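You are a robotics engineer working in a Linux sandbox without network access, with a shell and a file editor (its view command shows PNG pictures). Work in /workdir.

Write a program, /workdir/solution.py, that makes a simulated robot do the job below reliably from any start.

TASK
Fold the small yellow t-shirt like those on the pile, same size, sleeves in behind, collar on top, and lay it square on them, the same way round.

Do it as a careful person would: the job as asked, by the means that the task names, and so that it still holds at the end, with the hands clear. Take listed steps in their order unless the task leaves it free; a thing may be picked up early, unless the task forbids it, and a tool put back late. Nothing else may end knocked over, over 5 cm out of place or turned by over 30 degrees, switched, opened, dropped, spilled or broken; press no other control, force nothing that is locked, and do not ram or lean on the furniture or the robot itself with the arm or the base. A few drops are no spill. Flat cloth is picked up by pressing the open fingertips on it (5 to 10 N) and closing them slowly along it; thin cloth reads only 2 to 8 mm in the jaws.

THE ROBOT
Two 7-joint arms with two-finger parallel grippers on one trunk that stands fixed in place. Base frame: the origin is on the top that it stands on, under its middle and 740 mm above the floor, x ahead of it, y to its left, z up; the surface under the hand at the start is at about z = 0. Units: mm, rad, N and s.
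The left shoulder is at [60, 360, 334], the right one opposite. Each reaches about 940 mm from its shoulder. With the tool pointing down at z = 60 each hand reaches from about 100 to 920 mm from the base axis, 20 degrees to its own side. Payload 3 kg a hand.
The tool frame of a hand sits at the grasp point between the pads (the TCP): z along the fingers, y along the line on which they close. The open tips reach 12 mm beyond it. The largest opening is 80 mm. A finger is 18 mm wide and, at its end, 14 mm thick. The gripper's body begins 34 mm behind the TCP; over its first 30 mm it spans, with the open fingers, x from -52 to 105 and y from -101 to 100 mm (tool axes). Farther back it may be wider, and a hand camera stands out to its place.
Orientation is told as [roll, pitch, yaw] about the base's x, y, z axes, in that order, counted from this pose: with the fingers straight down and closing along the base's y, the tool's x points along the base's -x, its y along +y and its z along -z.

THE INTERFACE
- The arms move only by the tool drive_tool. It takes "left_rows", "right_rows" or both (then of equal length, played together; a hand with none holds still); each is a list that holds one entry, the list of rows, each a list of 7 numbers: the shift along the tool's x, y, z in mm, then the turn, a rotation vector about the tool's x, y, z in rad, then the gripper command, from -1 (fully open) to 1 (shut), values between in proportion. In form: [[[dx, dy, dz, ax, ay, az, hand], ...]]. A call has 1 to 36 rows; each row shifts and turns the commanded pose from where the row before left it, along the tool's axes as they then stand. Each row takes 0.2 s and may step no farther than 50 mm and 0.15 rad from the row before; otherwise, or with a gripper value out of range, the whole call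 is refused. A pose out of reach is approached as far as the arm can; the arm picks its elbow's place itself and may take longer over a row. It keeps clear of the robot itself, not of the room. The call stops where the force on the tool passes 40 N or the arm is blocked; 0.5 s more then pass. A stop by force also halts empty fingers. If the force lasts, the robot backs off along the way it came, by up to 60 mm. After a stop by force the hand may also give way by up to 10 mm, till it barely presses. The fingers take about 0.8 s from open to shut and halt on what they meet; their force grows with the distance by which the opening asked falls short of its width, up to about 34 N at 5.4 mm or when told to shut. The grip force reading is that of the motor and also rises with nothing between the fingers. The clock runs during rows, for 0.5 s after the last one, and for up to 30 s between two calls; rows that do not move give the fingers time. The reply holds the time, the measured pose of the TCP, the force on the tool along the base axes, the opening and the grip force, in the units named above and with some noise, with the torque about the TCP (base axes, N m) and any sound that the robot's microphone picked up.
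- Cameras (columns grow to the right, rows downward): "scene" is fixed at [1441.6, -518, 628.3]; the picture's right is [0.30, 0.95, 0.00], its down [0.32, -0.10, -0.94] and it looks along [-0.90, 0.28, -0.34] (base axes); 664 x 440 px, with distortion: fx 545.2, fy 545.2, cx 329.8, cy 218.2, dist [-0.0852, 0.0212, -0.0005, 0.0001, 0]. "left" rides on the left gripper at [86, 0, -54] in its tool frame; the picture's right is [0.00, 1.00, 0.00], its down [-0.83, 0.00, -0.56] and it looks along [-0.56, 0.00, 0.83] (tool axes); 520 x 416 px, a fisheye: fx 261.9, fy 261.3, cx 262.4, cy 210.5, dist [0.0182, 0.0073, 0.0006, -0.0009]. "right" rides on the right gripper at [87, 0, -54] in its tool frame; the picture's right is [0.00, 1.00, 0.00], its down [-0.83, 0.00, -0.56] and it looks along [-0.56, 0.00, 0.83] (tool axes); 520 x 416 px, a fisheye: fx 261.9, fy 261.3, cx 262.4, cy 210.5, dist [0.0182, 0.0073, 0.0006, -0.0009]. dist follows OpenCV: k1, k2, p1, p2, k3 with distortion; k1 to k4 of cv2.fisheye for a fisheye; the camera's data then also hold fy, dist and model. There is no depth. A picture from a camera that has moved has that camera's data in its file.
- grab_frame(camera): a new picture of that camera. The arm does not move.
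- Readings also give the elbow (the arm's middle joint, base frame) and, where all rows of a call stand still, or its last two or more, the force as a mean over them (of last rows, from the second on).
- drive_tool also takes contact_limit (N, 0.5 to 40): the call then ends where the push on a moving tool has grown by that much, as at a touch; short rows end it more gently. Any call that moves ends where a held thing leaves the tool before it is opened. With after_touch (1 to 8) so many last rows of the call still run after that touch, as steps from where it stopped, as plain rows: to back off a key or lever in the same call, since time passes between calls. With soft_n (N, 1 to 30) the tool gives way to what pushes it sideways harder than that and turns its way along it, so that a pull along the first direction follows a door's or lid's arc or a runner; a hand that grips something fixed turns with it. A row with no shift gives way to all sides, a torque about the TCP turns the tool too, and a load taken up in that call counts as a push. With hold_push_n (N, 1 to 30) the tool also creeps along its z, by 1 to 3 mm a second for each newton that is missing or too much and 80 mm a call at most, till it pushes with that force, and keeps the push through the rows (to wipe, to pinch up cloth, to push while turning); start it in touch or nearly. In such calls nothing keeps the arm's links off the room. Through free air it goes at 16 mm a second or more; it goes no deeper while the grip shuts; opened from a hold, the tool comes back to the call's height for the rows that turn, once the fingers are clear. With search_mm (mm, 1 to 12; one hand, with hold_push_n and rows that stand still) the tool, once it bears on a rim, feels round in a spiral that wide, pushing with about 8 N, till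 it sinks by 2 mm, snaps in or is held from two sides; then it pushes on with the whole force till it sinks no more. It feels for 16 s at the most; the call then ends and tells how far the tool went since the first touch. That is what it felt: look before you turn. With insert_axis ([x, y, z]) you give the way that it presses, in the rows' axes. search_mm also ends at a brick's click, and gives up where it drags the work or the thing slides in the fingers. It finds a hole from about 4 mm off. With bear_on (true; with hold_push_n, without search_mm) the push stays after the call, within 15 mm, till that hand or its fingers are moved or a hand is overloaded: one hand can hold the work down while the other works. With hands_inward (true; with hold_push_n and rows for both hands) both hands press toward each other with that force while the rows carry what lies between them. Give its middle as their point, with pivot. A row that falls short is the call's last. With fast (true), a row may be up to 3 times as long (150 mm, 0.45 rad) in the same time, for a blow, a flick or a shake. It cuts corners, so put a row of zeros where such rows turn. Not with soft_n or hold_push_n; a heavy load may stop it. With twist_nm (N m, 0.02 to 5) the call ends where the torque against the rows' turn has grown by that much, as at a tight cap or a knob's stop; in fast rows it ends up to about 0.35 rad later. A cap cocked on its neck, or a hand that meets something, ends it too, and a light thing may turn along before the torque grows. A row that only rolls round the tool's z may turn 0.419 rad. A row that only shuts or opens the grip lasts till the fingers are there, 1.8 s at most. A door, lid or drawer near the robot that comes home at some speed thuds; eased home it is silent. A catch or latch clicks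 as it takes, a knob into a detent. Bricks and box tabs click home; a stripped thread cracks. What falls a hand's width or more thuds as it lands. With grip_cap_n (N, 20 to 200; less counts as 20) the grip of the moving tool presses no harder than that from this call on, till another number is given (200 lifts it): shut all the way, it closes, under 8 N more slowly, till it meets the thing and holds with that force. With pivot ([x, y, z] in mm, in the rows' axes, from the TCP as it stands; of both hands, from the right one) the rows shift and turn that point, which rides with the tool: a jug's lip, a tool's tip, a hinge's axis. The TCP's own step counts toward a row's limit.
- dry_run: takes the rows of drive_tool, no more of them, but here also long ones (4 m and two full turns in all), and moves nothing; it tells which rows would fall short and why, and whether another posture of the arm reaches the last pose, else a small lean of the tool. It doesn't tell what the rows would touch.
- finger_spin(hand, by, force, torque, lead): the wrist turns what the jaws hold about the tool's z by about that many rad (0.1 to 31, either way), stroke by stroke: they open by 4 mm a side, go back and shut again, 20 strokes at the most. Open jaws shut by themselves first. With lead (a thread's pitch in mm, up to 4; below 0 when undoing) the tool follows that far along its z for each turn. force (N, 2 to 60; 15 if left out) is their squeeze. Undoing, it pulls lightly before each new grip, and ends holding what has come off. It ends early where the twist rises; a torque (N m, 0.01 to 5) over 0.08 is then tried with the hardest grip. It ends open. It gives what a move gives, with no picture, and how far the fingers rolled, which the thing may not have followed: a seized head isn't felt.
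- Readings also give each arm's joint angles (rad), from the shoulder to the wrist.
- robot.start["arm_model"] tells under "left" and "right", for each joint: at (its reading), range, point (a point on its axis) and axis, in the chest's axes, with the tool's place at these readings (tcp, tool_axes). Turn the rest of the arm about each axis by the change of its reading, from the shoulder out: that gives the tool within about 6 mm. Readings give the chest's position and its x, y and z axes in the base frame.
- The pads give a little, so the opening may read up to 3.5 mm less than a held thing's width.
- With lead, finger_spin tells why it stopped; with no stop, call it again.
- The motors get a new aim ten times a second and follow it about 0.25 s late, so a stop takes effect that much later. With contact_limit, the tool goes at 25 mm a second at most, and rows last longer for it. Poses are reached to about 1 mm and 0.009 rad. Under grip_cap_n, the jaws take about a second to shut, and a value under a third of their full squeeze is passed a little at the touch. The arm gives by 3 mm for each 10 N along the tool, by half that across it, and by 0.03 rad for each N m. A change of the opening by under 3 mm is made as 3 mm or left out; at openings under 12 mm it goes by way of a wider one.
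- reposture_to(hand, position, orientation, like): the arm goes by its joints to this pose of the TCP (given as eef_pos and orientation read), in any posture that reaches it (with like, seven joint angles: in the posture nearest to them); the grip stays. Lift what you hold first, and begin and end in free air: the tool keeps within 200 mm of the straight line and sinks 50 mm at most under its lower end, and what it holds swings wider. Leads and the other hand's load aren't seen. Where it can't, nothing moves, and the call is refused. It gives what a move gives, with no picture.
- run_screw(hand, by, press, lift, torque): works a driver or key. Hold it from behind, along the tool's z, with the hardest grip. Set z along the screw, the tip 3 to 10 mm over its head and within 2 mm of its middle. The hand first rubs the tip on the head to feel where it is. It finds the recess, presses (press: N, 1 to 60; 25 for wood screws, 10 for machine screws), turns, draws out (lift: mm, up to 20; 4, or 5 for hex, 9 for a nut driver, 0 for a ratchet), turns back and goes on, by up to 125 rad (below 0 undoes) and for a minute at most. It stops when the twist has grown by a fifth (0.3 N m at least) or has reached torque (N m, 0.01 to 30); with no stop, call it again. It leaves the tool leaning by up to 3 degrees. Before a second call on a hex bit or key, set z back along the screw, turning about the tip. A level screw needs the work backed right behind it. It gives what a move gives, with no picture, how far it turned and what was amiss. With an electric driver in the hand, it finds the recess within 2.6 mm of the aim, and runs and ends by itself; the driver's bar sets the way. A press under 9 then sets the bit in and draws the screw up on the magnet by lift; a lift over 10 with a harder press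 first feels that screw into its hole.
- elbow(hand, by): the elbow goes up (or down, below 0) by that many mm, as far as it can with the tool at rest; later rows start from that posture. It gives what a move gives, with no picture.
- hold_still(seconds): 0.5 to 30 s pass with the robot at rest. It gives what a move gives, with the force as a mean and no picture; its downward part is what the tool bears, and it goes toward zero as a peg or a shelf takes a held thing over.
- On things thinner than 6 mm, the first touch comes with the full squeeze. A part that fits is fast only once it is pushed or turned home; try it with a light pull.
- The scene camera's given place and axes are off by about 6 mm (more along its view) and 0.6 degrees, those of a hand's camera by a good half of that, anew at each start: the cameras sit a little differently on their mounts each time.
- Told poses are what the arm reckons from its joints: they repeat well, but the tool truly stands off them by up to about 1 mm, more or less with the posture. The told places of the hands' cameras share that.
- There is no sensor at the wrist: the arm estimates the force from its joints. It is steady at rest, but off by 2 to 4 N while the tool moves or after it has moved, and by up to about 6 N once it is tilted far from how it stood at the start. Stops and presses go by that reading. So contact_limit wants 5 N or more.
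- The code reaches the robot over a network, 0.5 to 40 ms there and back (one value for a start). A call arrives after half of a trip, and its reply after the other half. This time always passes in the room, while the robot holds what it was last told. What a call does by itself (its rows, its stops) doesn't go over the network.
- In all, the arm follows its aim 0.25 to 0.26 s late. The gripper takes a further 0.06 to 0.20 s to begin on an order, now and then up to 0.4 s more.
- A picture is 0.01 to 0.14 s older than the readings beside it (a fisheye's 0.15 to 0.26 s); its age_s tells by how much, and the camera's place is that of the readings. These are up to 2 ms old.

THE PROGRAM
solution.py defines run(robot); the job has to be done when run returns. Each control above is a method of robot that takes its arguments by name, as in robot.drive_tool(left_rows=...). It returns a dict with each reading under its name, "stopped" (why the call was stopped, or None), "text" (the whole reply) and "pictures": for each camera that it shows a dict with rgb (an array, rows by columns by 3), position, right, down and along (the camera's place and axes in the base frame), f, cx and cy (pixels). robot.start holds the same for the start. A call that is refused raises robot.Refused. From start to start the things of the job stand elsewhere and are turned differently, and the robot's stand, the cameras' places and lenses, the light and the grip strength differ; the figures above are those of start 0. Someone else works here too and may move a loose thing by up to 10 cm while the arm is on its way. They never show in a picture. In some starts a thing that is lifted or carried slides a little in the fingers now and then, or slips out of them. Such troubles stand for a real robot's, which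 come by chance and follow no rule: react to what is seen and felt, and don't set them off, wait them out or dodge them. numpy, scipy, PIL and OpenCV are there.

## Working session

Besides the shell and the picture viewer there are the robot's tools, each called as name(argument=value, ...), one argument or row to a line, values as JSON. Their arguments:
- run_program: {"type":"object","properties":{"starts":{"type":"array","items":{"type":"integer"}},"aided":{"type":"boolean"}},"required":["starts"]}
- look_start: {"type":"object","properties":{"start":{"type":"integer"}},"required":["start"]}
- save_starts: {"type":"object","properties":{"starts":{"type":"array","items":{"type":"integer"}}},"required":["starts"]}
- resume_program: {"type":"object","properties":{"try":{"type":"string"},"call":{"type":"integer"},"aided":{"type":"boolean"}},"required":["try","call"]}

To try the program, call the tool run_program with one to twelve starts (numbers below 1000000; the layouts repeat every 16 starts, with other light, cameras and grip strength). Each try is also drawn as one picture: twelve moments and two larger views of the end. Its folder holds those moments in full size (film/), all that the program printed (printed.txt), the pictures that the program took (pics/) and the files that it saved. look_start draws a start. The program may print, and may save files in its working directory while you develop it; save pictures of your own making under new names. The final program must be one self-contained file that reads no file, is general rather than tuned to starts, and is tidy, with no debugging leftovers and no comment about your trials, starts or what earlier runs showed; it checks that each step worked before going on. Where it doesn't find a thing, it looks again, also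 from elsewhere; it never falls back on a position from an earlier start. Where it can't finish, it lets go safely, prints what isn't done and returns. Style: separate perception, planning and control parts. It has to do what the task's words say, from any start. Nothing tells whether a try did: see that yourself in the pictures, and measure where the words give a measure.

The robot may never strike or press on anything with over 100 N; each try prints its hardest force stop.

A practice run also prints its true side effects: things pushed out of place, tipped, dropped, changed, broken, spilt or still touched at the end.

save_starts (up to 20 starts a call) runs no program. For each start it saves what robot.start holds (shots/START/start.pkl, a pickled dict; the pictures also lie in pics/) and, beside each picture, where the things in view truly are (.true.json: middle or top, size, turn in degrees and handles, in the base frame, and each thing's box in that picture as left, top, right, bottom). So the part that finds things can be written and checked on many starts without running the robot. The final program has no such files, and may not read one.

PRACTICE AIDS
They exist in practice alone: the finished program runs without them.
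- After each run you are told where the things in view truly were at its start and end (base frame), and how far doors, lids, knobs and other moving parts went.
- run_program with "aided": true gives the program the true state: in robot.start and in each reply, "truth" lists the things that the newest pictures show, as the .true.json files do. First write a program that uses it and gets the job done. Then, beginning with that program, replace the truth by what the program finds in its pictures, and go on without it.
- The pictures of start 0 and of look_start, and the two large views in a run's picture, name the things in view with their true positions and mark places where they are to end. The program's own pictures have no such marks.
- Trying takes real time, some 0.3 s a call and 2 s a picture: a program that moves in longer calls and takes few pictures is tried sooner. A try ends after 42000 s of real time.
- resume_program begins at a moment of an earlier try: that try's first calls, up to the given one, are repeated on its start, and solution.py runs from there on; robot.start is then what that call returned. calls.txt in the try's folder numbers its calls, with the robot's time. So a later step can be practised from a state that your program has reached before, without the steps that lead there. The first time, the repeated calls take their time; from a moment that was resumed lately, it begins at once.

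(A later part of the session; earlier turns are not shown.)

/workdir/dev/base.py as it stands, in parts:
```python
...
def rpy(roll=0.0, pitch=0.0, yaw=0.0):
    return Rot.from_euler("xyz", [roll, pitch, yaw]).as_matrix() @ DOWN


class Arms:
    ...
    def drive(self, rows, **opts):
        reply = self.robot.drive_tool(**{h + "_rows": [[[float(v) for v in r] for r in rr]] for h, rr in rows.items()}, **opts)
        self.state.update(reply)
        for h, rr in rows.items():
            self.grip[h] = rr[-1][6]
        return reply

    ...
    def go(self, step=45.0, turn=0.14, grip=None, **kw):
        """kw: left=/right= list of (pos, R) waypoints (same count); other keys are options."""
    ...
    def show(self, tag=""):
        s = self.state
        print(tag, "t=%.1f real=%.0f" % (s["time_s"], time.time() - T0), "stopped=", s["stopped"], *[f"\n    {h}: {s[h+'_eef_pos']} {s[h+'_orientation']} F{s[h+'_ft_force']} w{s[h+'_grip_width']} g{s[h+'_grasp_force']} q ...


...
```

run_program(
  starts=[0],
  aided=true,
)

```text
start 0: the program ran to its end; ended at 6 s after 9 calls; force stops 0; side effects: none; picture: runs/002_start0/film.png
truly, at the start (base frame, mm): small yellow t-shirt middle [346.0, -113.0, 22.0], its own corners (two of the hem, then the upper outer ends) [[400.0, -99.0, 3.0], [341.0, -118.0, 2.0], [326.0, -46.0, 1.0], [368.0, -234.0, 2.0]], the middle of its top edge [295.0, -138.0, 2.0], 22% lying open
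truly, at the end (base frame, mm): small yellow t-shirt middle [346.0, -113.0, 22.0], its own corners (two of the hem, then the upper outer ends) [[400.0, -99.0, 3.0], [341.0, -118.0, 2.0], [326.0, -46.0, 1.0], [368.0, -234.0, 2.0]], the middle of its top edge [295.0, -138.0, 2.0], 22% lying open; folded white t-shirt middle [284.0, 188.0, 31.0], turned 60.0 degrees; folded red t-shirt middle [281.0, 195.0, 10.0], turned 57.0 degrees
]
left_torque: [0.07, 0.1, -0.27]
left_grip_width: 79.9
left_grasp_force: 0.0
left_joint angles: [0.267, -0.588, -0.087, 2.351, 0.073, 1.957, 0.213]
left_elbow: [-42.2, 394.9, 642.1]
right_eef_pos: [299.7, -149.7, 429.9]
right_orientation: [-0.005, 0.595, 0.002]
right_ft_force: [0.5, 0.4, -0.6]
right_torque: [0.02, 0.07, -0.21]
right_grip_width: 79.9
right_grasp_force: 0.2
right_joint angles: [-0.07, -0.487, 0.482, 2.22, 0.403, 1.934, 0.326]
right_elbow: [-20.1, -315.9, 648.2]
left joints allow a turn about the tool's z of: [5.236, -3.491]
right joints allow a turn about the tool's z of: [3.142, -4.189]
chest position: [-0.0, 0.0, 334.2]
chest axes: [[1.0, 0.0001, -0.0001], [-0.0001, 1.0, 0.0], [0.0001, 0.0, 1.0]]
dict_keys(['stopped', 'text', 'time_s', 'left_eef_pos', 'left_orientation', 'left_ft_force', 'left_torque', 'left_grip_width', 'left_grasp_force', 'left_joint angles', 'left_elbow', 'right_eef_pos', 'right_orientation', 'right_ft_force', 'right_torque', 'right_grip_width', 'right_grasp_force', 'right_joint angles', 'right_elbow', "left joints allow a turn about the tool's z of", "right joints allow a turn about the tool's z of", 'chest position', 'chest axes', 'truth', 'pictures']) dict_keys([])
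 t=2.8 real=2 stopped= None 
    left: [299.9, 300.5, 430.0] [-0.004, 0.592, -0.003] F[1.4, -2.1, -0.3] w79.9 g0.0 q[0.267, -0.588, -0.087, 2.351, 0.073, 1.957, 0.213] 
    right: [299.7, -149.7, 429.9] [-0.005, 0.595, 0.002] F[0.5, 0.4, -0.6] w79.9 g0.2 q[-0.07, -0.487, 0.482, 2.22, 0.403, 1.934, 0.326]
left [258.4 300.5 522.3] [ 0.0051 -0.0028 -1.    ] 2.5663509368896484
right [ 258.2 -150.3  522.4] [ 2.0e-04 -3.9e-03 -1.0e+00] 3.0662646293640137
scene [1441.6 -518.   628.3] [-0.8992  0.28   -0.3361] 3.548898220062256
 t=4.6 real=5 stopped= None 
    left: [278.9, 230.8, 249.0] [0.007, 0.604, 0.005] F[0.4, -2.4, 0.7] w79.9 g0.2 q[0.335, -0.435, 0.042, 2.714, 0.22, 1.438, 0.276] 
    right: [329.8, -111.7, 199.8] [0.003, 0.597, -0.002] F[0.1, -1.3, -0.6] w79.9 g0.1 q[-0.056, -0.047, 0.646, 2.464, 0.365, 1.253, 0.374]
left [238.3 229.7 342.2] [-0.006   0.0044 -1.    ] 5.2693846225738525
right [ 288.4 -112.7  292.8] [ 9.e-04  2.e-03 -1.e+00] 5.843780994415283
 t=5.6 real=7 stopped= None 
    left: [279.0, 230.7, 249.6] [0.003, 0.6, 0.005] F[-0.1, -2.3, 0.2] w79.9 g0.0 q[0.335, -0.438, 0.04, 2.716, 0.222, 1.436, 0.276] 
    right: [330.8, -113.2, 120.9] [0.005, 0.405, -0.002] F[-0.7, -0.3, 1.0] w79.9 g0.1 q[-0.021, 0.065, 0.667, 2.613, 0.284, 0.822, 0.424]
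```

```bash
cd /workdir; ls -R runs/002_start0; head -c 2500 runs/002_start0/printed.txt; cat runs/002_start0/calls.txt; cd runs/002_start0/pics; python3 -c "
import cv2,glob,numpy as np
f=sorted(glob.glob('*left.png')+glob.glob('*right.png'))
print(f)
ims=[cv2.resize(cv2.imread(x),None,fx=1.5,fy=1.5,interpolation=cv2.INTER_CUBIC) for x in f if not x.startswith('000')]
while len(ims)%2: ims.append(ims[0]*0)
cv2.imwrite('/workdir/tmp/a.png',np.vstack([np.hstack(ims[i:i+2]) for i in range(0,len(ims),2)]))
"
```

```text
runs/002_start0:
calls.txt
film
film.png
pics
printed.txt
solution.py

runs/002_start0/film:
00_0s.png
01_0s.png
02_0s.png
03_3s.png
04_3s.png
05_3s.png
06_3s.png
07_3s.png
08_3s.png
09_6s.png
10_6s.png
11_6s.png

runs/002_start0/pics:
000_left.json
000_left.png
000_right.json
000_right.png
000_scene.json
000_scene.png
002_left.json
002_left.png
003_right.json
003_right.png
004_scene.json
004_scene.png
006_left.json
006_left.png
007_right.json
007_right.png
009_right.json
009_right.png
/workdir/runs/002_start0 ['.link', 'solution.py', 'printed.txt', 'pics'] 3.13.15 (main, Aug  5 2026, 12:25:43) [GCC 15.3.0]
 t=0.0 real=0 stopped= None 
    left: [653.9, 24.2, 261.3] [0.0, 0.0, 0.0] F[0.0, 0.0, 0.0] w79.9 g0.0 q[0.466, 0.473, 0.058, 1.593, -0.03, 1.077, 0.532] 
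    right: [437.5, -509.6, 325.0] [0.0, 0.0, 0.0] F[0.0, 0.0, 0.0] w79.9 g0.0 q[-0.379, -0.422, 0.002, 2.525, 0.0, 1.038, -0.379]
[{'name': 'small yellow t-shirt', 'centre': [346.0, -113.0, 22.0], 'corners': [[379.0, -237.0, 5.0], [458.0, -117.0, 15.0], [361.0, -19.0, 16.0], [236.0, -123.0, 11.0]], 'top_z': 65.0, 'own_corners': [[400.0, -99.0, 3.0], [341.0, -118.0, 2.0], [326.0, -46.0, 1.0], [368.0, -234.0, 2.0]], 'lies_open': 0.22, 'neck': [295.0, -138.0, 2.0]}]
time_s: 2.8
left_eef_pos: [299.9, 300.5, 430.0]
left_orientation: [-0.004, 0.592, -0.003]
left_ft_force: [1.4, -2.1, -0.3]
left_torque: [0.07, 0.1, -0.27]
left_grip_width: 79.9
left_grasp_force: 0.0
left_joint angles: [0.267, -0.588, -0.087, 2.351, 0.073, 1.957, 0.213]
left_elbow: [-42.2, 394.9, 642.1]
right_eef_pos: [299.7, -149.7, 429.9]
right_orientation: [-0.005, 0.595, 0.002]
right_ft_force: [0.5, 0.4, -0.6]
right_torque: [0.02, 0.07, -0.21]
right_grip_width: 79.9
right_grasp_force: 0.2
right_joint angles: [-0.07, -0.487, 0.482, 2.22, 0.403, 1.934, 0.326]
right_elbow: [-20.1, -315.9, 648.2]
left joints allow a turn about the tool's z of: [5.236, -3.491]
right joints allow a turn about the tool's z of: [3.142, -4.189]
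chest position: [-0.0, 0.0, 334.2]
chest axes: [[1.0, 0.0001, -0.0001], [-0.0001, 1.0, 0.0], [0.0001, 0.0, 1.0]]
dict_keys(['stopped', 'text', 'time_s', 'left_eef_pos', 'left_orientation', 'left_ft_force', 'left_torque', 'left_grip_width', 'left_grasp_force', 'left_joint angles', 'left_elbow', 'right_eef_pos', 'right_orientation', 'right_ft_force', 'right_torque', 'right_grip_width', 'right_grasp_force', 'right_joint angles', 'right_elbow', "left joints allow a turn about the tool's z of", "right joints allow a turn about the tool's z of", 'chest position', 'chest axes', 'truth', 'pictures']) dict_keys([])
 t=2.8 real=2 stopped= None 
    left: [299.9, 300.5, 430.0] [-0.004, 0.592, -0.003] F[1.4, -2.1, -0.3] w79.9 g0.0 q[0.267, -0.588, -0.087, 2.351, 0.073, 1.957, 0.213] 
    right: [299.7, -149.7, 429.9] [-0.005, 0.595, 0.002] F[0.5, 0.4, -0.6] w79.9 g0.2 q[-0.07, -0.487, 0.482, 2.22, 0.403, 1.934, 0.326]
left [258.4 300.5 522.3] [ 0.0051 -0.0028 -1.    ] 2.5663509368896484
right [ 258.2 -150.3  522.4] [1 2.8 s drive_tool
2 2.8 s grab_frame
3 2.8 s grab_frame
4 2.9 s grab_frame
5 4.6 s drive_tool
6 4.7 s grab_frame
7 4.7 s grab_frame
8 5.6 s drive_tool
9 5.7 s grab_frame
['000_left.png', '000_right.png', '002_left.png', '003_right.png', '006_left.png', '007_right.png', '009_right.png']
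```

View /workdir/tmp/a.png

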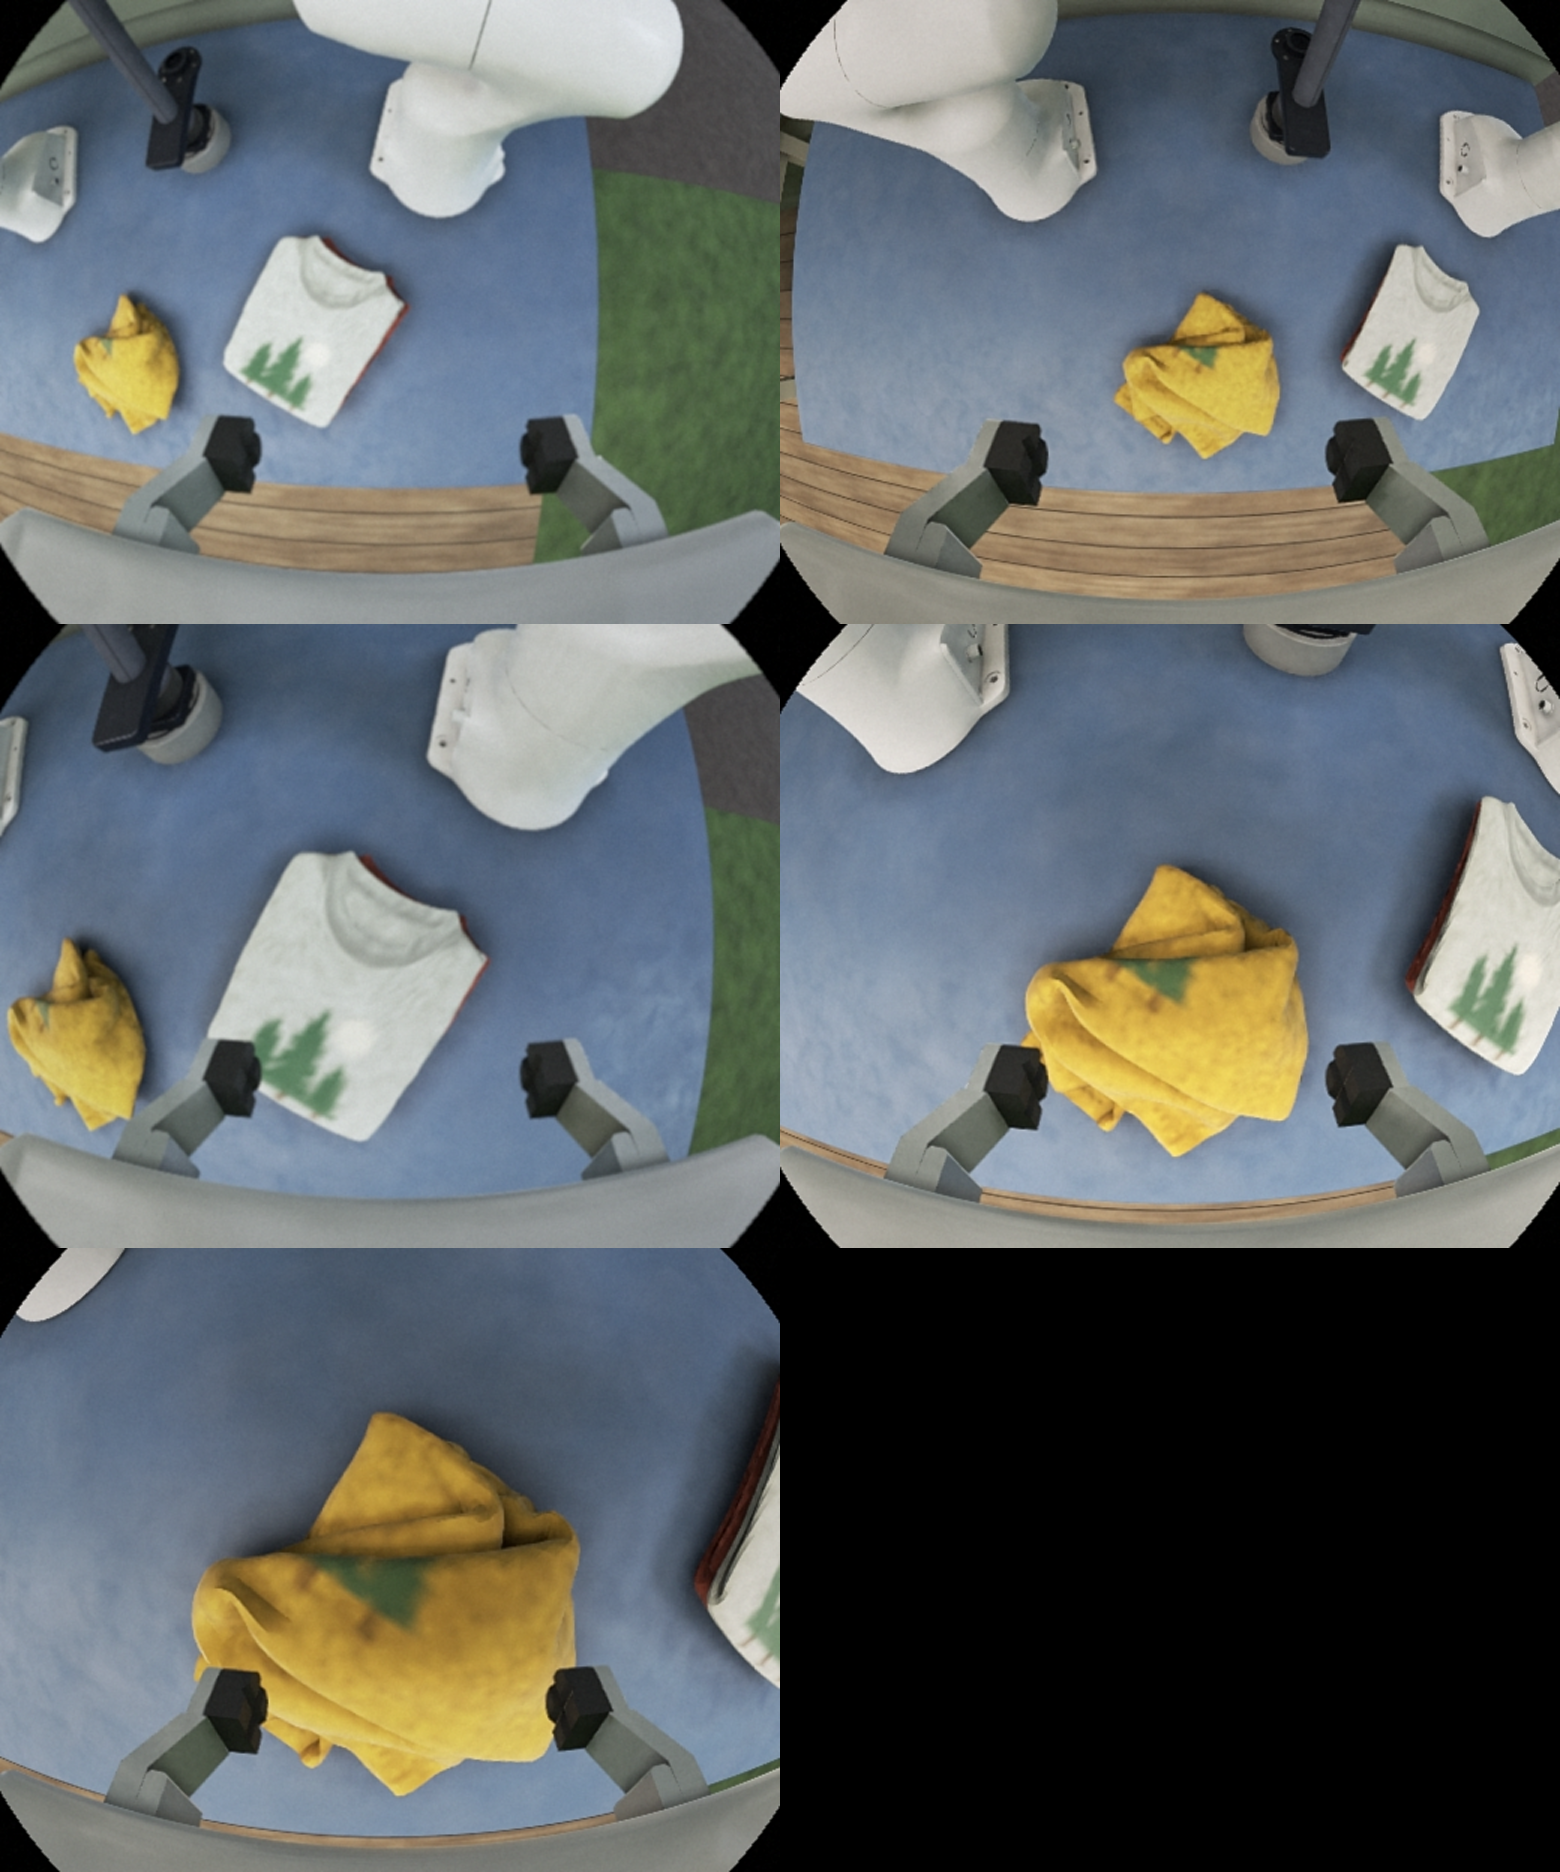

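View /workdir/runs/002_start0/film.png

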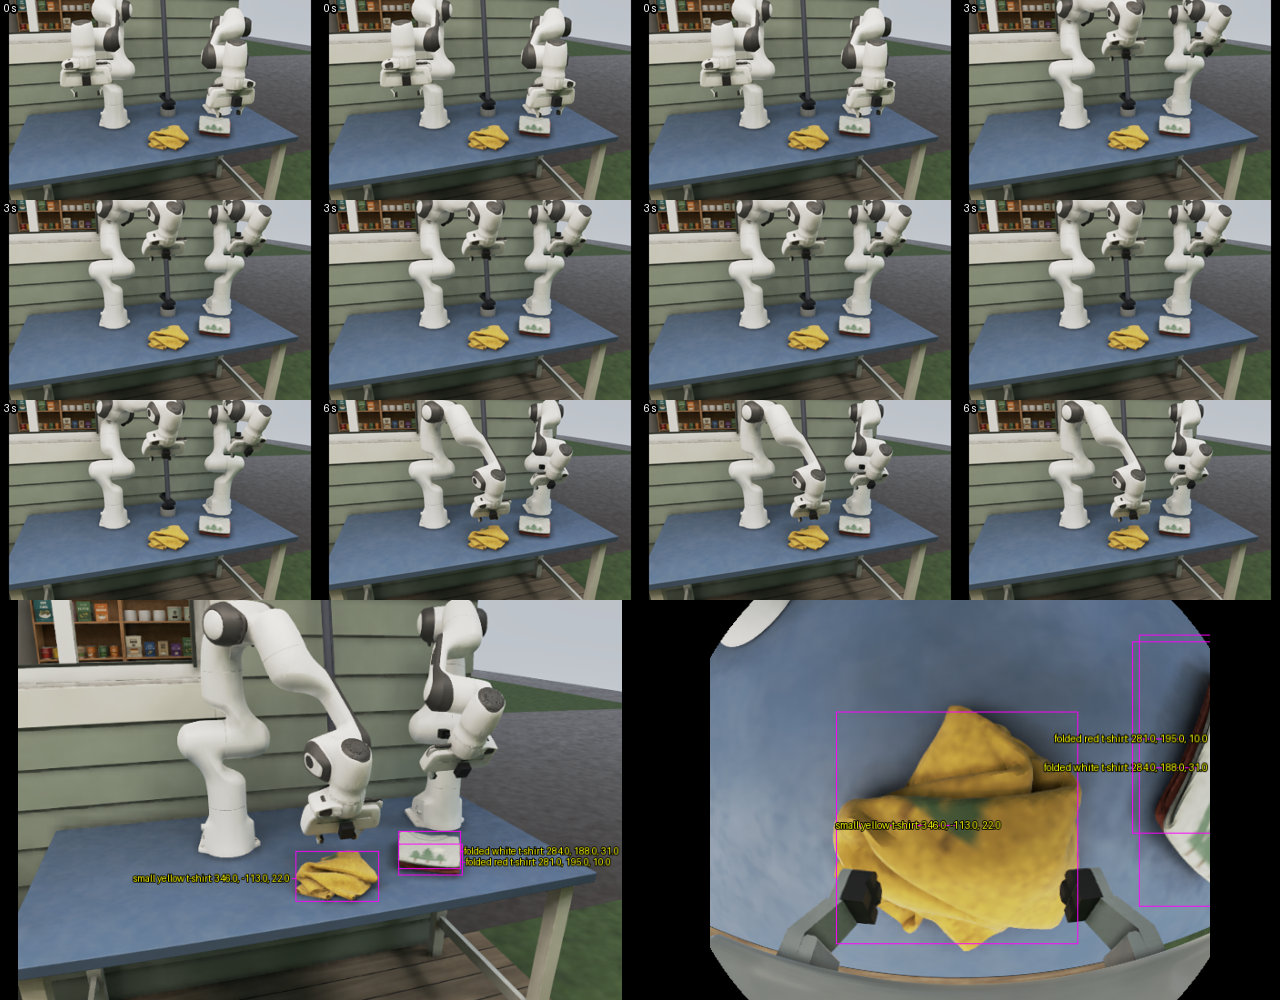

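```bash
cd /workdir && cat > dev/cam.py <<'EOF'


def project(pic, pts):
    d = np.asarray(pts, float) - pic["position"]
    x, y, z = d @ pic["right"], d @ pic["down"], d @ pic["along"]
    k = pic["dist"]
    if pic["model"] == "fisheye":
        r = np.maximum(np.hypot(x, y), 1e-9)
        t = np.arctan2(r, z)
        s = t * (1 + k[0] * t**2 + k[1] * t**4 + k[2] * t**6 + k[3] * t**8) / r
        u, v = x * s, y * s
        ok = t < 1.2
    else:
        a, b = x / np.maximum(z, 1e-6), y / np.maximum(z, 1e-6)
        r2 = a * a + b * b
        ok = (z > 1) & (r2 < 1.5)
        r2 = np.minimum(r2, 1.5)
        s = 1 + k[0] * r2 + k[1] * r2**2 + k[4] * r2**3
        u = a * s + 2 * k[2] * a * b + k[3] * (r2 + 2 * a * a)
        v = b * s + k[2] * (r2 + 2 * b * b) + 2 * k[3] * a * b
    return np.stack([np.where(ok, u * pic["f"] + pic["cx"], -99), np.where(ok, v * pic["fy"] + pic["cy"], -99)], -1)


def rays(pic, px):
    px = np.asarray(px, float).reshape(-1, 1, 2)
    K = np.array([[pic["f"], 0, pic["cx"]], [0, pic["fy"], pic["cy"]], [0, 0, 1]])
    undo = cv2.fisheye.undistortPoints if pic["model"] == "fisheye" else cv2.undistortPoints
    n = undo(px, K, np.asarray(pic["dist"], float)).reshape(-1, 2)
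    d = n[:, :1] * pic["right"] + n[:, 1:] * pic["down"] + pic["along"]
    return d / np.linalg.norm(d, axis=1, keepdims=True)


def ortho(pic, z=0.0, box=(-100, 700, -750, 750), res=2.0):
    X, Y = np.meshgrid(np.arange(box[0], box[1], res), np.arange(box[2], box[3], res), indexing="ij")
    uv = project(pic, np.stack([X, Y, np.full_like(X, z)], -1)).astype(np.float32)
    return cv2.remap(pic["rgb"], uv[..., 0], uv[..., 1], cv2.INTER_LINEAR)
EOF
cat > dev/tools.py <<'EOF'
import json, glob, os, sys, pickle
exec(open('/workdir/dev/base.py').read()); exec(open('/workdir/dev/cam.py').read())
def load(path):
    path = path.replace('.png', '').replace('.json', '')
    d = json.load(open(path + '.json'))
    for k in ('position', 'right', 'down', 'along', 'dist'): d[k] = np.array(d[k], float)
    d['rgb'] = cv2.imread(path + '.png')[:, :, ::-1].copy()
    return d
def sheet(ims, cols, out='/workdir/tmp/a.png', labels=None, scale=1.0):
    ims = [cv2.resize(i, None, fx=scale, fy=scale, interpolation=cv2.INTER_AREA if scale < 1 else cv2.INTER_CUBIC) if scale != 1 else i for i in ims]
    H = max(i.shape[0] for i in ims); W = max(i.shape[1] for i in ims)
    rows = -(-len(ims) // cols)
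    S = np.zeros((rows * H, cols * W, 3), np.uint8)
    for n, i in enumerate(ims):
        r, c = divmod(n, cols)
        if i.ndim == 2: i = np.dstack([i] * 3)
        S[r * H:r * H + i.shape[0], c * W:c * W + i.shape[1]] = i
        if labels: cv2.putText(S, str(labels[n]), (c * W + 4, r * H + 16), 0, 0.55, (255, 0, 0), 2)
    cv2.imwrite(out, S[:, :, ::-1])
def grid(im, box, res, step=100):
    im = im.copy()
    for x in range(int(np.ceil(box[0] / step)) * step, box[1], step):
        r = int((x - box[0]) / res); im[r, ::3] = 255; cv2.putText(im, str(x), (2, r - 2), 0, 0.35, (255, 255, 255), 1)
    for y in range(int(np.ceil(box[2] / step)) * step, box[3], step):
        c = int((y - box[2]) / res); im[::3, c] = 255; cv2.putText(im, str(y), (c + 2, im.shape[0] - 4), 0, 0.35, (255, 255, 255), 1)
    return im
def lastrun(n=-1):
    return sorted(glob.glob('/workdir/runs/*'))[n]
EOF
cat > dev/pics.py <<'EOF'
import sys
exec(open('/workdir/dev/tools.py').read())
run = lastrun() if len(sys.argv) < 2 or sys.argv[1] == '-' else glob.glob('/workdir/runs/' + sys.argv[1] + '*')[0]
cols = int(sys.argv[2]) if len(sys.argv) > 2 else 3
scale = float(sys.argv[3]) if len(sys.argv) > 3 else 0.75
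lo = int(sys.argv[4]) if len(sys.argv) > 4 else 1
hi = int(sys.argv[5]) if len(sys.argv) > 5 else 9999
f = [x for x in sorted(glob.glob(run + '/pics/*.png')) if lo <= int(os.path.basename(x).split('_')[0]) <= hi]
sheet([cv2.imread(x)[:, :, ::-1] for x in f], cols, labels=[os.path.basename(x)[:-4] for x in f], scale=scale)
print(run, len(f))
EOF
cat > dev/e2.py <<'EOF'
def truth(A):
    for t in A.state.get("truth") or []:
        if "yellow" in t["name"]:
            print("   truth", t["own_corners"], "neck", t["neck"], "open", t["lies_open"], "top", t["top_z"], flush=True)

def run(robot):
    A = Arms(robot)
    look = rpy(0, 0.596, 0)
    A.go(left=((300, 300, 430), look), right=((368, -215, 150), rpy(0, 0, 1.2)))
    A.look("right")
    A.go(right=((368, -215, 45), None), grip={"right": -0.3})
    A.show("above")
    r = A.go(right=((368, -215, 0), None), step=5, contact_limit=6)
    A.show("touch"); truth(A)
    A.look("right")
    r = A.drive({"right": [[0] * 6 + [g] for g in np.linspace(-0.3, 1, 8)] + [[0] * 6 + [1]] * 2}, hold_push_n=7)
    A.show("shut"); print(r["text"][:300])
    A.look("right")
    A.go(right=((368, -215, 200), None), step=25)
    A.show("lift"); A.state.update(robot.grab_frame(camera="scene")); truth(A)
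    A.go(right=((368, -150, 680), None), step=30, left=((330, 250, 250), rpy(0, 0, -1.57) ))
    A.show("lift"); A.state.update(robot.grab_frame(camera="scene")); truth(A)
    A.look("left"); A.look("right")
    robot.hold_still(seconds=2)
    A.state.update(robot.grab_frame(camera="scene")); truth(A)
    A.show()
EOF
cat dev/base.py dev/cam.py dev/e2.py > solution.py
```

```text
(no output)
```

run_program(
  starts=[0],
  aided=true,
)

```text
start 0: the program ran to its end; ended at 21 s after 15 calls; force stops 0; side effects: child tee is still touched; picture: runs/003_start0/film.png
truly, at the start (base frame, mm): small yellow t-shirt middle [346.0, -113.0, 22.0], its own corners (two of the hem, then the upper outer ends) [[400.0, -99.0, 3.0], [341.0, -118.0, 2.0], [326.0, -46.0, 1.0], [368.0, -234.0, 2.0]], the middle of its top edge [295.0, -138.0, 2.0], 22% lying open
truly, at the end (base frame, mm): small yellow t-shirt middle [373.0, -124.0, 532.0], its own corners (two of the hem, then the upper outer ends) [[398.0, -104.0, 550.0], [403.0, -35.0, 472.0], [363.0, -84.0, 332.0], [443.0, -128.0, 510.0]], the middle of its top edge [378.0, -140.0, 411.0], 12% lying open; folded white t-shirt middle [284.0, 188.0, 31.0], turned 60.0 degrees; folded red t-shirt middle [281.0, 195.0, 10.0], turned 57.0 degrees
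ed by as much as was asked; the commanded pose now lies on the row's line, as far along as the tool got 
    left: [300.0, 300.4, 429.7] [0.0, 0.595, 0.004] F[0.7, -2.5, -1.1] w79.9 g0.0 q[0.265, -0.586, -0.086, 2.349, 0.075, 1.958, 0.218] 
    right: [368.8, -214.5, 22.5] [0.004, -0.002, 1.201] F[0.8, 0.9, 3.3] w52.1 g0.4 q[0.328, 0.293, 0.028, 2.838, -0.319, 0.012, -0.527]
   truth [[400.0, -100.0, 2.0], [341.0, -118.0, 2.0], [326.0, -46.0, 1.0], [369.0, -233.0, 1.0]] neck [294.0, -139.0, 2.0] open 0.22 top 64.0
shut t=11.8 real=63 stopped= None 
    left: [300.0, 300.4, 429.7] [0.0, 0.595, 0.004] F[0.7, -2.6, -1.0] w79.9 g0.0 q[0.265, -0.586, -0.086, 2.351, 0.075, 1.958, 0.218] 
    right: [368.8, -214.7, 21.4] [0.0, -0.004, 1.201] F[-1.0, -0.6, 6.8] w4.3 g34.0 q[0.347, 0.298, 0.009, 2.838, -0.325, 0.002, -0.522]
time_s: 11.8
left_eef_pos: [300.0, 300.4, 429.7]
left_orientation: [0.0, 0.595, 0.004]
left_ft_force: [0.7, -2.6, -1.0]
left_mean force: [0.72, -2.59, -1.0]
left_torque: [0.07, 0.1, -0.3]
left_grip_width: 79.9
left_grasp_force: 0.0
left_joint angles: [0.265, -0.586, -0.086, 2.351, 0.075, 1.958, 0.21
lift t=14.7 real=90 stopped= None 
    left: [300.0, 300.4, 429.7] [0.0, 0.595, 0.004] F[0.8, -2.8, -1.1] w79.9 g0.1 q[0.265, -0.586, -0.086, 2.351, 0.075, 1.958, 0.218] 
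    right: [368.1, -214.3, 196.9] [0.0, 0.0, 1.201] F[-0.4, -0.5, -0.2] w4.0 g34.0 q[0.178, -0.417, 0.302, 2.882, 0.197, 0.67, -0.899]
   truth [[403.0, -173.0, 69.0], [396.0, -161.0, 2.0], [332.0, -51.0, 1.0], [448.0, -202.0, 27.0]] neck [304.0, -172.0, 3.0] open 0.19 top 202.0
lift t=18.7 real=121 stopped= None 
    left: [329.9, 249.6, 250.1] [-0.004, 0.003, -1.574] F[-0.6, 0.2, 0.1] w79.9 g0.1 q[0.627, -0.759, -0.271, 2.951, -0.23, 0.948, -1.009] 
    right: [367.5, -150.5, 680.1] [0.0, 0.0, 1.201] F[-0.3, 1.1, 0.3] w4.0 g34.1 q[0.192, -0.384, 0.265, 1.524, 0.108, 1.988, -0.717]
   truth [[397.0, -104.0, 550.0], [402.0, -34.0, 472.0], [362.0, -81.0, 333.0], [442.0, -127.0, 509.0]] neck [378.0, -139.0, 411.0] open 0.12 top 684.0
   truth [[398.0, -104.0, 550.0], [403.0, -35.0, 472.0], [363.0, -84.0, 332.0], [443.0, -128.0, 510.0]] neck [378.0, -140.0, 411.0] open 0.12 top 684.0
 t=18.7 real=141 stopped= None 
    left: [329.9, 249.6, 250.1] [-0.004, 0.003, -1.574] F[-0.6, 0.2, 0.1] w79.9 g0.1 q[0.627, -0.759, -0.271, 2.951, -0.23, 0.948, -1.009] 
    right: [367.5, -150.5, 680.1] [0.0, 0.0, 1.201] F[-0.3, 1.1, 0.3] w4.0 g34.1 q[0.192, -0.384, 0.265, 1.524, 0.108, 1.988, -0.717]
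```

```bash
cd /workdir; head -c 1500 runs/003_start0/printed.txt; python3 dev/pics.py - 3 0.9
```

```text
above t=5.5 real=9 stopped= None 
    left: [300.0, 300.3, 429.7] [0.0, 0.595, 0.004] F[0.6, -2.5, -0.6] w79.9 g0.1 q[0.265, -0.586, -0.086, 2.349, 0.075, 1.958, 0.218] 
    right: [366.9, -214.1, 43.9] [0.002, 0.0, 1.201] F[-0.9, -0.7, 0.7] w52.1 g0.1 q[0.255, 0.199, 0.115, 2.868, -0.272, 0.079, -0.56]
touch t=7.4 real=24 stopped= stopped in row 7 (right hand): the force on the tool changed by as much as was asked; the commanded pose now lies on the row's line, as far along as the tool got 
    left: [300.0, 300.4, 429.7] [0.0, 0.595, 0.004] F[0.7, -2.5, -1.1] w79.9 g0.0 q[0.265, -0.586, -0.086, 2.349, 0.075, 1.958, 0.218] 
    right: [368.8, -214.5, 22.5] [0.004, -0.002, 1.201] F[0.8, 0.9, 3.3] w52.1 g0.4 q[0.328, 0.293, 0.028, 2.838, -0.319, 0.012, -0.527]
   truth [[400.0, -100.0, 2.0], [341.0, -118.0, 2.0], [326.0, -46.0, 1.0], [369.0, -233.0, 1.0]] neck [294.0, -139.0, 2.0] open 0.22 top 64.0
shut t=11.8 real=63 stopped= None 
    left: [300.0, 300.4, 429.7] [0.0, 0.595, 0.004] F[0.7, -2.6, -1.0] w79.9 g0.0 q[0.265, -0.586, -0.086, 2.351, 0.075, 1.958, 0.218] 
    right: [368.8, -214.7, 21.4] [0.0, -0.004, 1.201] F[-1.0, -0.6, 6.8] w4.3 g34.0 q[0.347, 0.298, 0.009, 2.838, -0.325, 0.002, -0.522]
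time_s: 11.8
left_eef_pos: [300.0, 300.4, 429.7]
left_orientation: [0.0, 0.595, 0.004]
left_ft_force: [0.7, -2.6, -1.0]
left_mean force: [0.72, -2.59, -1.0]
left_torque: [0.07, 0.1, -0.3]
left_grip_width: 79.9
left_grasp_force: 0.0
left_joint angles: [0.265, -0.586, -0.086, 2.351/workdir/runs/003_start0 8
```

View /workdir/tmp/a.png

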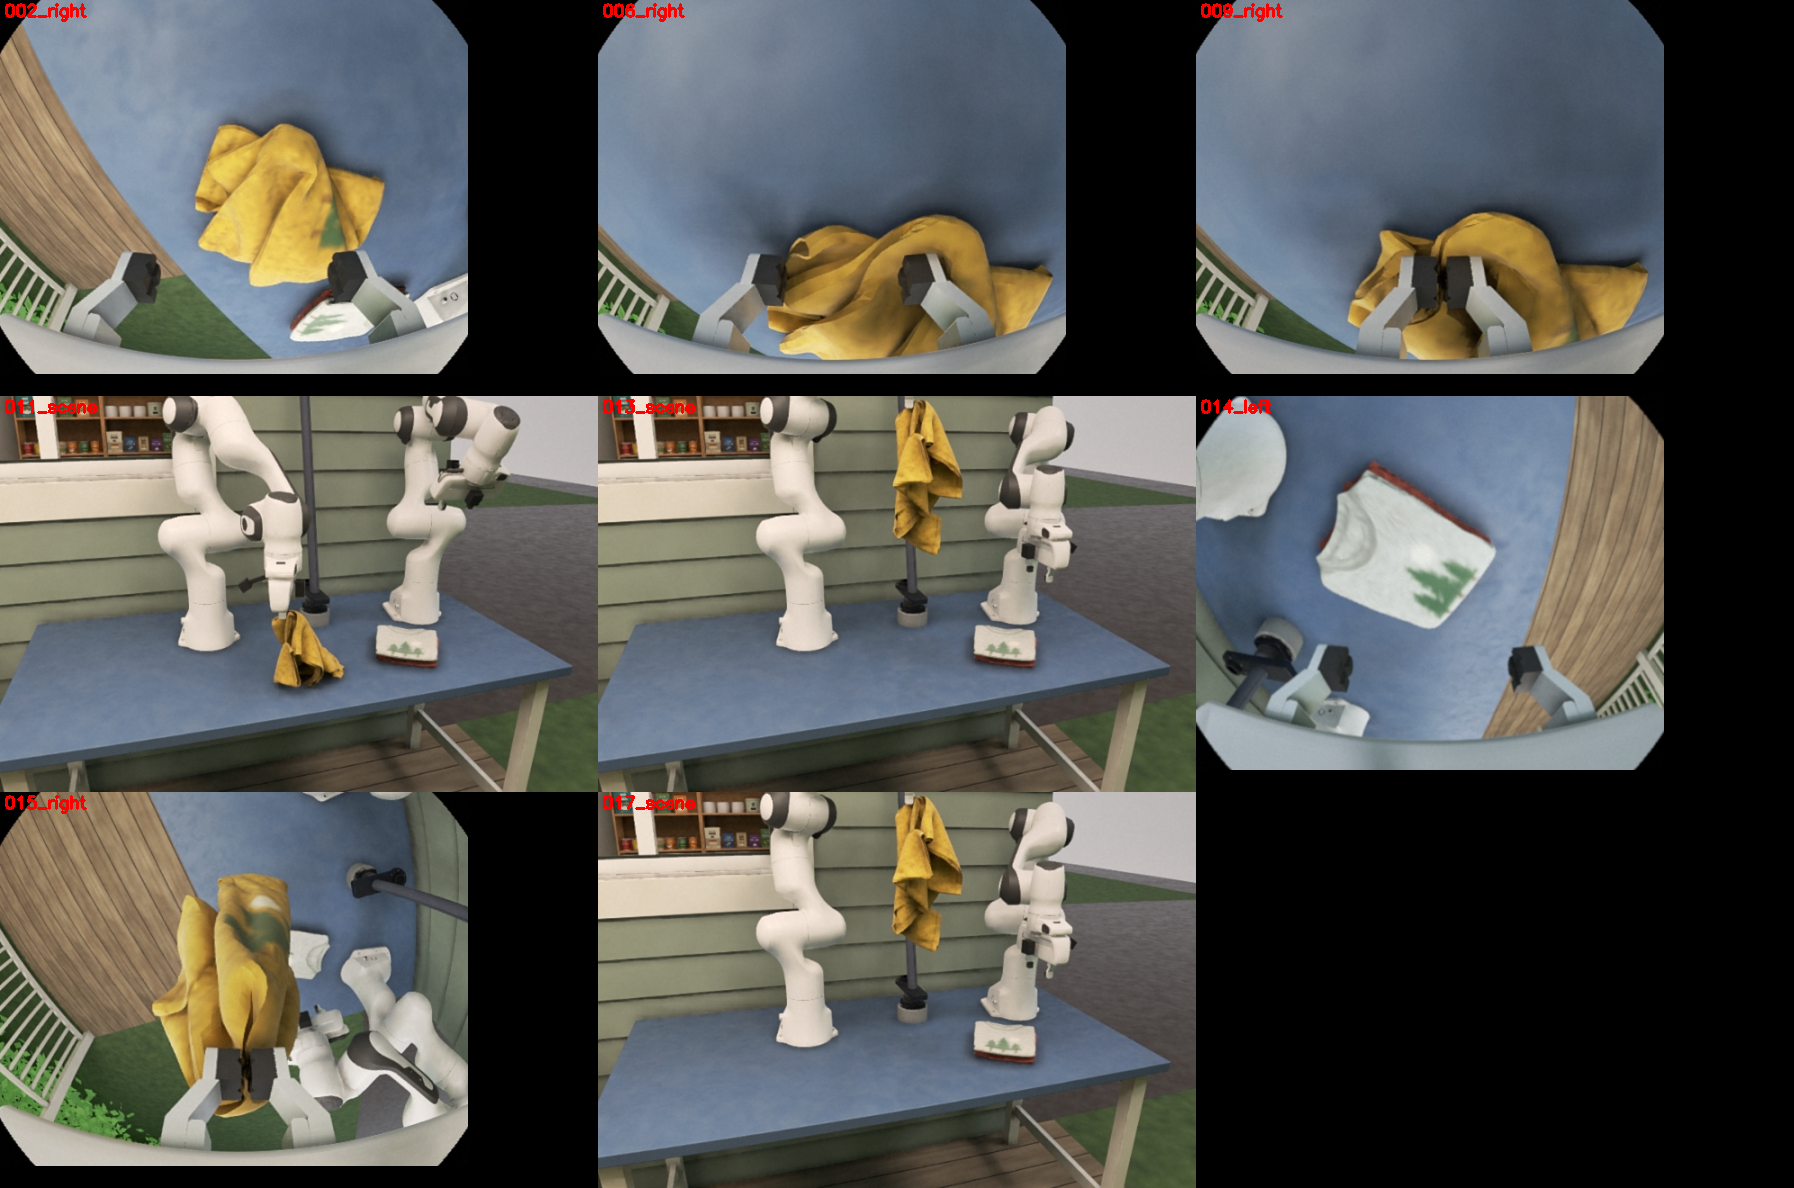

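```bash
cd /workdir && cat > dev/e3.py <<'EOF'
def run(robot):
    print("wall", time.time() % 10000)
    A = Arms(robot)
    look = rpy(0, 0.5, 0)
    A.go(left=((330, 260, 520), look), right=((330, -260, 520), look))
    A.look("left"); A.look("right"); A.look("scene")
    print("wall", time.time() % 10000)
EOF
cat dev/base.py dev/cam.py dev/e3.py > solution.py
```

```text
(no output)
```

run_program(
  starts=[1,2,3,4,5,6,7,8],
)

```text
start 1: the program ran to its end; ended at 3 s after 4 calls; force stops 0; side effects: none; picture: runs/004_start1/film.png
truly, at the start (base frame, mm): small yellow t-shirt middle [283.0, 193.0, 22.0], its own corners (two of the hem, then the upper outer ends) [[338.0, 201.0, 3.0], [278.0, 189.0, 2.0], [269.0, 262.0, 1.0], [293.0, 70.0, 2.0]], the middle of its top edge [229.0, 173.0, 2.0], 22% lying open; folded white t-shirt middle [324.0, 456.0, 31.0], turned 86.0 degrees; folded red t-shirt middle [314.0, 468.0, 10.0], turned 83.0 degrees
truly, at the end (base frame, mm): small yellow t-shirt middle [283.0, 193.0, 22.0], its own corners (two of the hem, then the upper outer ends) [[338.0, 201.0, 3.0], [278.0, 189.0, 2.0], [269.0, 262.0, 1.0], [293.0, 70.0, 2.0]], the middle of its top edge [229.0, 173.0, 2.0], 22% lying open
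wall 9540.85835146904
wall 9544.476291894913

start 2: the program ran to its end; ended at 2 s after 4 calls; force stops 0; side effects: none; picture: runs/004_start2/film.png
truly, at the start (base frame, mm): small yellow t-shirt middle [268.0, 20.0, 22.0], its own corners (two of the hem, then the upper outer ends) [[315.0, 50.0, 3.0], [265.0, 14.0, 2.0], [227.0, 77.0, 1.0], [327.0, -88.0, 2.0]], the middle of its top edge [227.0, -21.0, 2.0], 22% lying open; folded white t-shirt middle [343.0, 318.0, 31.0], turned 113.0 degrees; folded red t-shirt middle [331.0, 321.0, 10.0], turned 111.0 degrees
truly, at the end (base frame, mm): small yellow t-shirt middle [268.0, 20.0, 22.0], its own corners (two of the hem, then the upper outer ends) [[315.0, 50.0, 3.0], [265.0, 14.0, 2.0], [227.0, 77.0, 1.0], [327.0, -88.0, 2.0]], the middle of its top edge [227.0, -21.0, 2.0], 22% lying open
wall 9539.561313390732
wall 9543.107945680618

start 3: the program ran to its end; ended at 3 s after 4 calls; force stops 0; side effects: none; picture: runs/004_start3/film.png
truly, at the start (base frame, mm): small yellow t-shirt middle [318.0, -200.0, 22.0], its own corners (two of the hem, then the upper outer ends) [[361.0, -164.0, 3.0], [315.0, -206.0, 2.0], [271.0, -148.0, 1.0], [389.0, -300.0, 2.0]], the middle of its top edge [282.0, -245.0, 2.0], 22% lying open; folded white t-shirt middle [261.0, 118.0, 31.0], turned 115.0 degrees
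truly, at the end (base frame, mm): small yellow t-shirt middle [318.0, -200.0, 22.0], its own corners (two of the hem, then the upper outer ends) [[361.0, -164.0, 3.0], [315.0, -206.0, 2.0], [271.0, -148.0, 1.0], [389.0, -300.0, 2.0]], the middle of its top edge [282.0, -245.0, 2.0], 22% lying open
wall 9540.049091815948
wall 9543.5169069767

start 4: the program ran to its end; ended at 2 s after 4 calls; force stops 0; side effects: none; picture: runs/004_start4/film.png
truly, at the start (base frame, mm): small yellow t-shirt middle [319.0, 73.0, 22.0], its own corners (two of the hem, then the upper outer ends) [[369.0, 98.0, 3.0], [315.0, 67.0, 2.0], [284.0, 134.0, 1.0], [367.0, -40.0, 2.0]], the middle of its top edge [274.0, 37.0, 2.0], 22% lying open; folded white t-shirt middle [291.0, 416.0, 31.0], turned 117.0 degrees; folded red t-shirt middle [279.0, 422.0, 10.0], turned 115.0 degrees
truly, at the end (base frame, mm): small yellow t-shirt middle [319.0, 73.0, 22.0], its own corners (two of the hem, then the upper outer ends) [[369.0, 98.0, 3.0], [315.0, 67.0, 2.0], [284.0, 134.0, 1.0], [367.0, -40.0, 2.0]], the middle of its top edge [274.0, 37.0, 2.0], 22% lying open
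wall 9550.464040756226
wall 9554.071786165237

start 5: the program ran to its end; ended at 2 s after 4 calls; force stops 0; side effects: none; picture: runs/004_start5/film.png
truly, at the start (base frame, mm): small yellow t-shirt middle [286.0, -69.0, 22.0], its own corners (two of the hem, then the upper outer ends) [[341.0, -64.0, 3.0], [280.0, -73.0, 2.0], [276.0, 0.0, 1.0], [288.0, -192.0, 2.0]], the middle of its top edge [231.0, -86.0, 2.0], 22% lying open; folded white t-shirt middle [259.0, 178.0, 31.0], turned 71.0 degrees; folded red t-shirt middle [253.0, 187.0, 10.0], turned 69.0 degrees
truly, at the end (base frame, mm): small yellow t-shirt middle [286.0, -69.0, 22.0], its own corners (two of the hem, then the upper outer ends) [[341.0, -64.0, 3.0], [280.0, -73.0, 2.0], [276.0, 0.0, 1.0], [288.0, -192.0, 2.0]], the middle of its top edge [231.0, -86.0, 2.0], 22% lying open
wall 9540.305978059769
wall 9543.382531881332

start 6: the program ran to its end; ended at 3 s after 4 calls; force stops 0; side effects: none; picture: runs/004_start6/film.png
truly, at the start (base frame, mm): small yellow t-shirt middle [280.0, 208.0, 22.0], its own corners (two of the hem, then the upper outer ends) [[330.0, 232.0, 3.0], [276.0, 202.0, 2.0], [247.0, 270.0, 1.0], [326.0, 94.0, 2.0]], the middle of its top edge [235.0, 172.0, 2.0], 22% lying open; folded white t-shirt middle [299.0, 481.0, 31.0], turned 85.0 degrees; folded red t-shirt middle [289.0, 494.0, 10.0], turned 82.0 degrees
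truly, at the end (base frame, mm): small yellow t-shirt middle [280.0, 208.0, 22.0], its own corners (two of the hem, then the upper outer ends) [[330.0, 232.0, 3.0], [276.0, 202.0, 2.0], [247.0, 270.0, 1.0], [326.0, 94.0, 2.0]], the middle of its top edge [235.0, 172.0, 2.0], 22% lying open
wall 9539.137095451355
wall 9542.620339870453

start 7: the program ran to its end; ended at 2 s after 4 calls; force stops 0; side effects: none; picture: runs/004_start7/film.png
truly, at the start (base frame, mm): small yellow t-shirt middle [229.0, -4.0, 22.0], its own corners (two of the hem, then the upper outer ends) [[275.0, 27.0, 3.0], [226.0, -11.0, 2.0], [186.0, 52.0, 1.0], [291.0, -110.0, 2.0]], the middle of its top edge [189.0, -46.0, 2.0], 22% lying open; folded white t-shirt middle [342.0, 236.0, 31.0], turned 83.0 degrees; folded red t-shirt middle [333.0, 251.0, 10.0], turned 80.0 degrees
truly, at the end (base frame, mm): small yellow t-shirt middle [229.0, -4.0, 22.0], its own corners (two of the hem, then the upper outer ends) [[275.0, 27.0, 3.0], [226.0, -11.0, 2.0], [186.0, 52.0, 1.0], [291.0, -110.0, 2.0]], the middle of its top edge [189.0, -46.0, 2.0], 22% lying open
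wall 9552.573991537094
wall 9555.694762945175

start 8: the program ran to its end; ended at 3 s after 4 calls; force stops 0; side effects: none; picture: runs/004_start8/film.png
truly, at the start (base frame, mm): small yellow t-shirt middle [351.0, -195.0, 22.0], its own corners (two of the hem, then the upper outer ends) [[405.0, -182.0, 3.0], [346.0, -200.0, 2.0], [331.0, -128.0, 1.0], [372.0, -316.0, 2.0]], the middle of its top edge [300.0, -220.0, 2.0], 22% lying open; folded white t-shirt middle [258.0, 98.0, 31.0], turned 123.0 degrees; folded red t-shirt middle [246.0, 103.0, 10.0], turned 121.0 degrees
truly, at the end (base frame, mm): small yellow t-shirt middle [351.0, -195.0, 22.0], its own corners (two of the hem, then the upper outer ends) [[405.0, -182.0, 3.0], [346.0, -200.0, 2.0], [331.0, -128.0, 1.0], [372.0, -316.0, 2.0]], the middle of its top edge [300.0, -220.0, 2.0], 22% lying open
wall 9540.922751665115
wall 9544.422456979752
```

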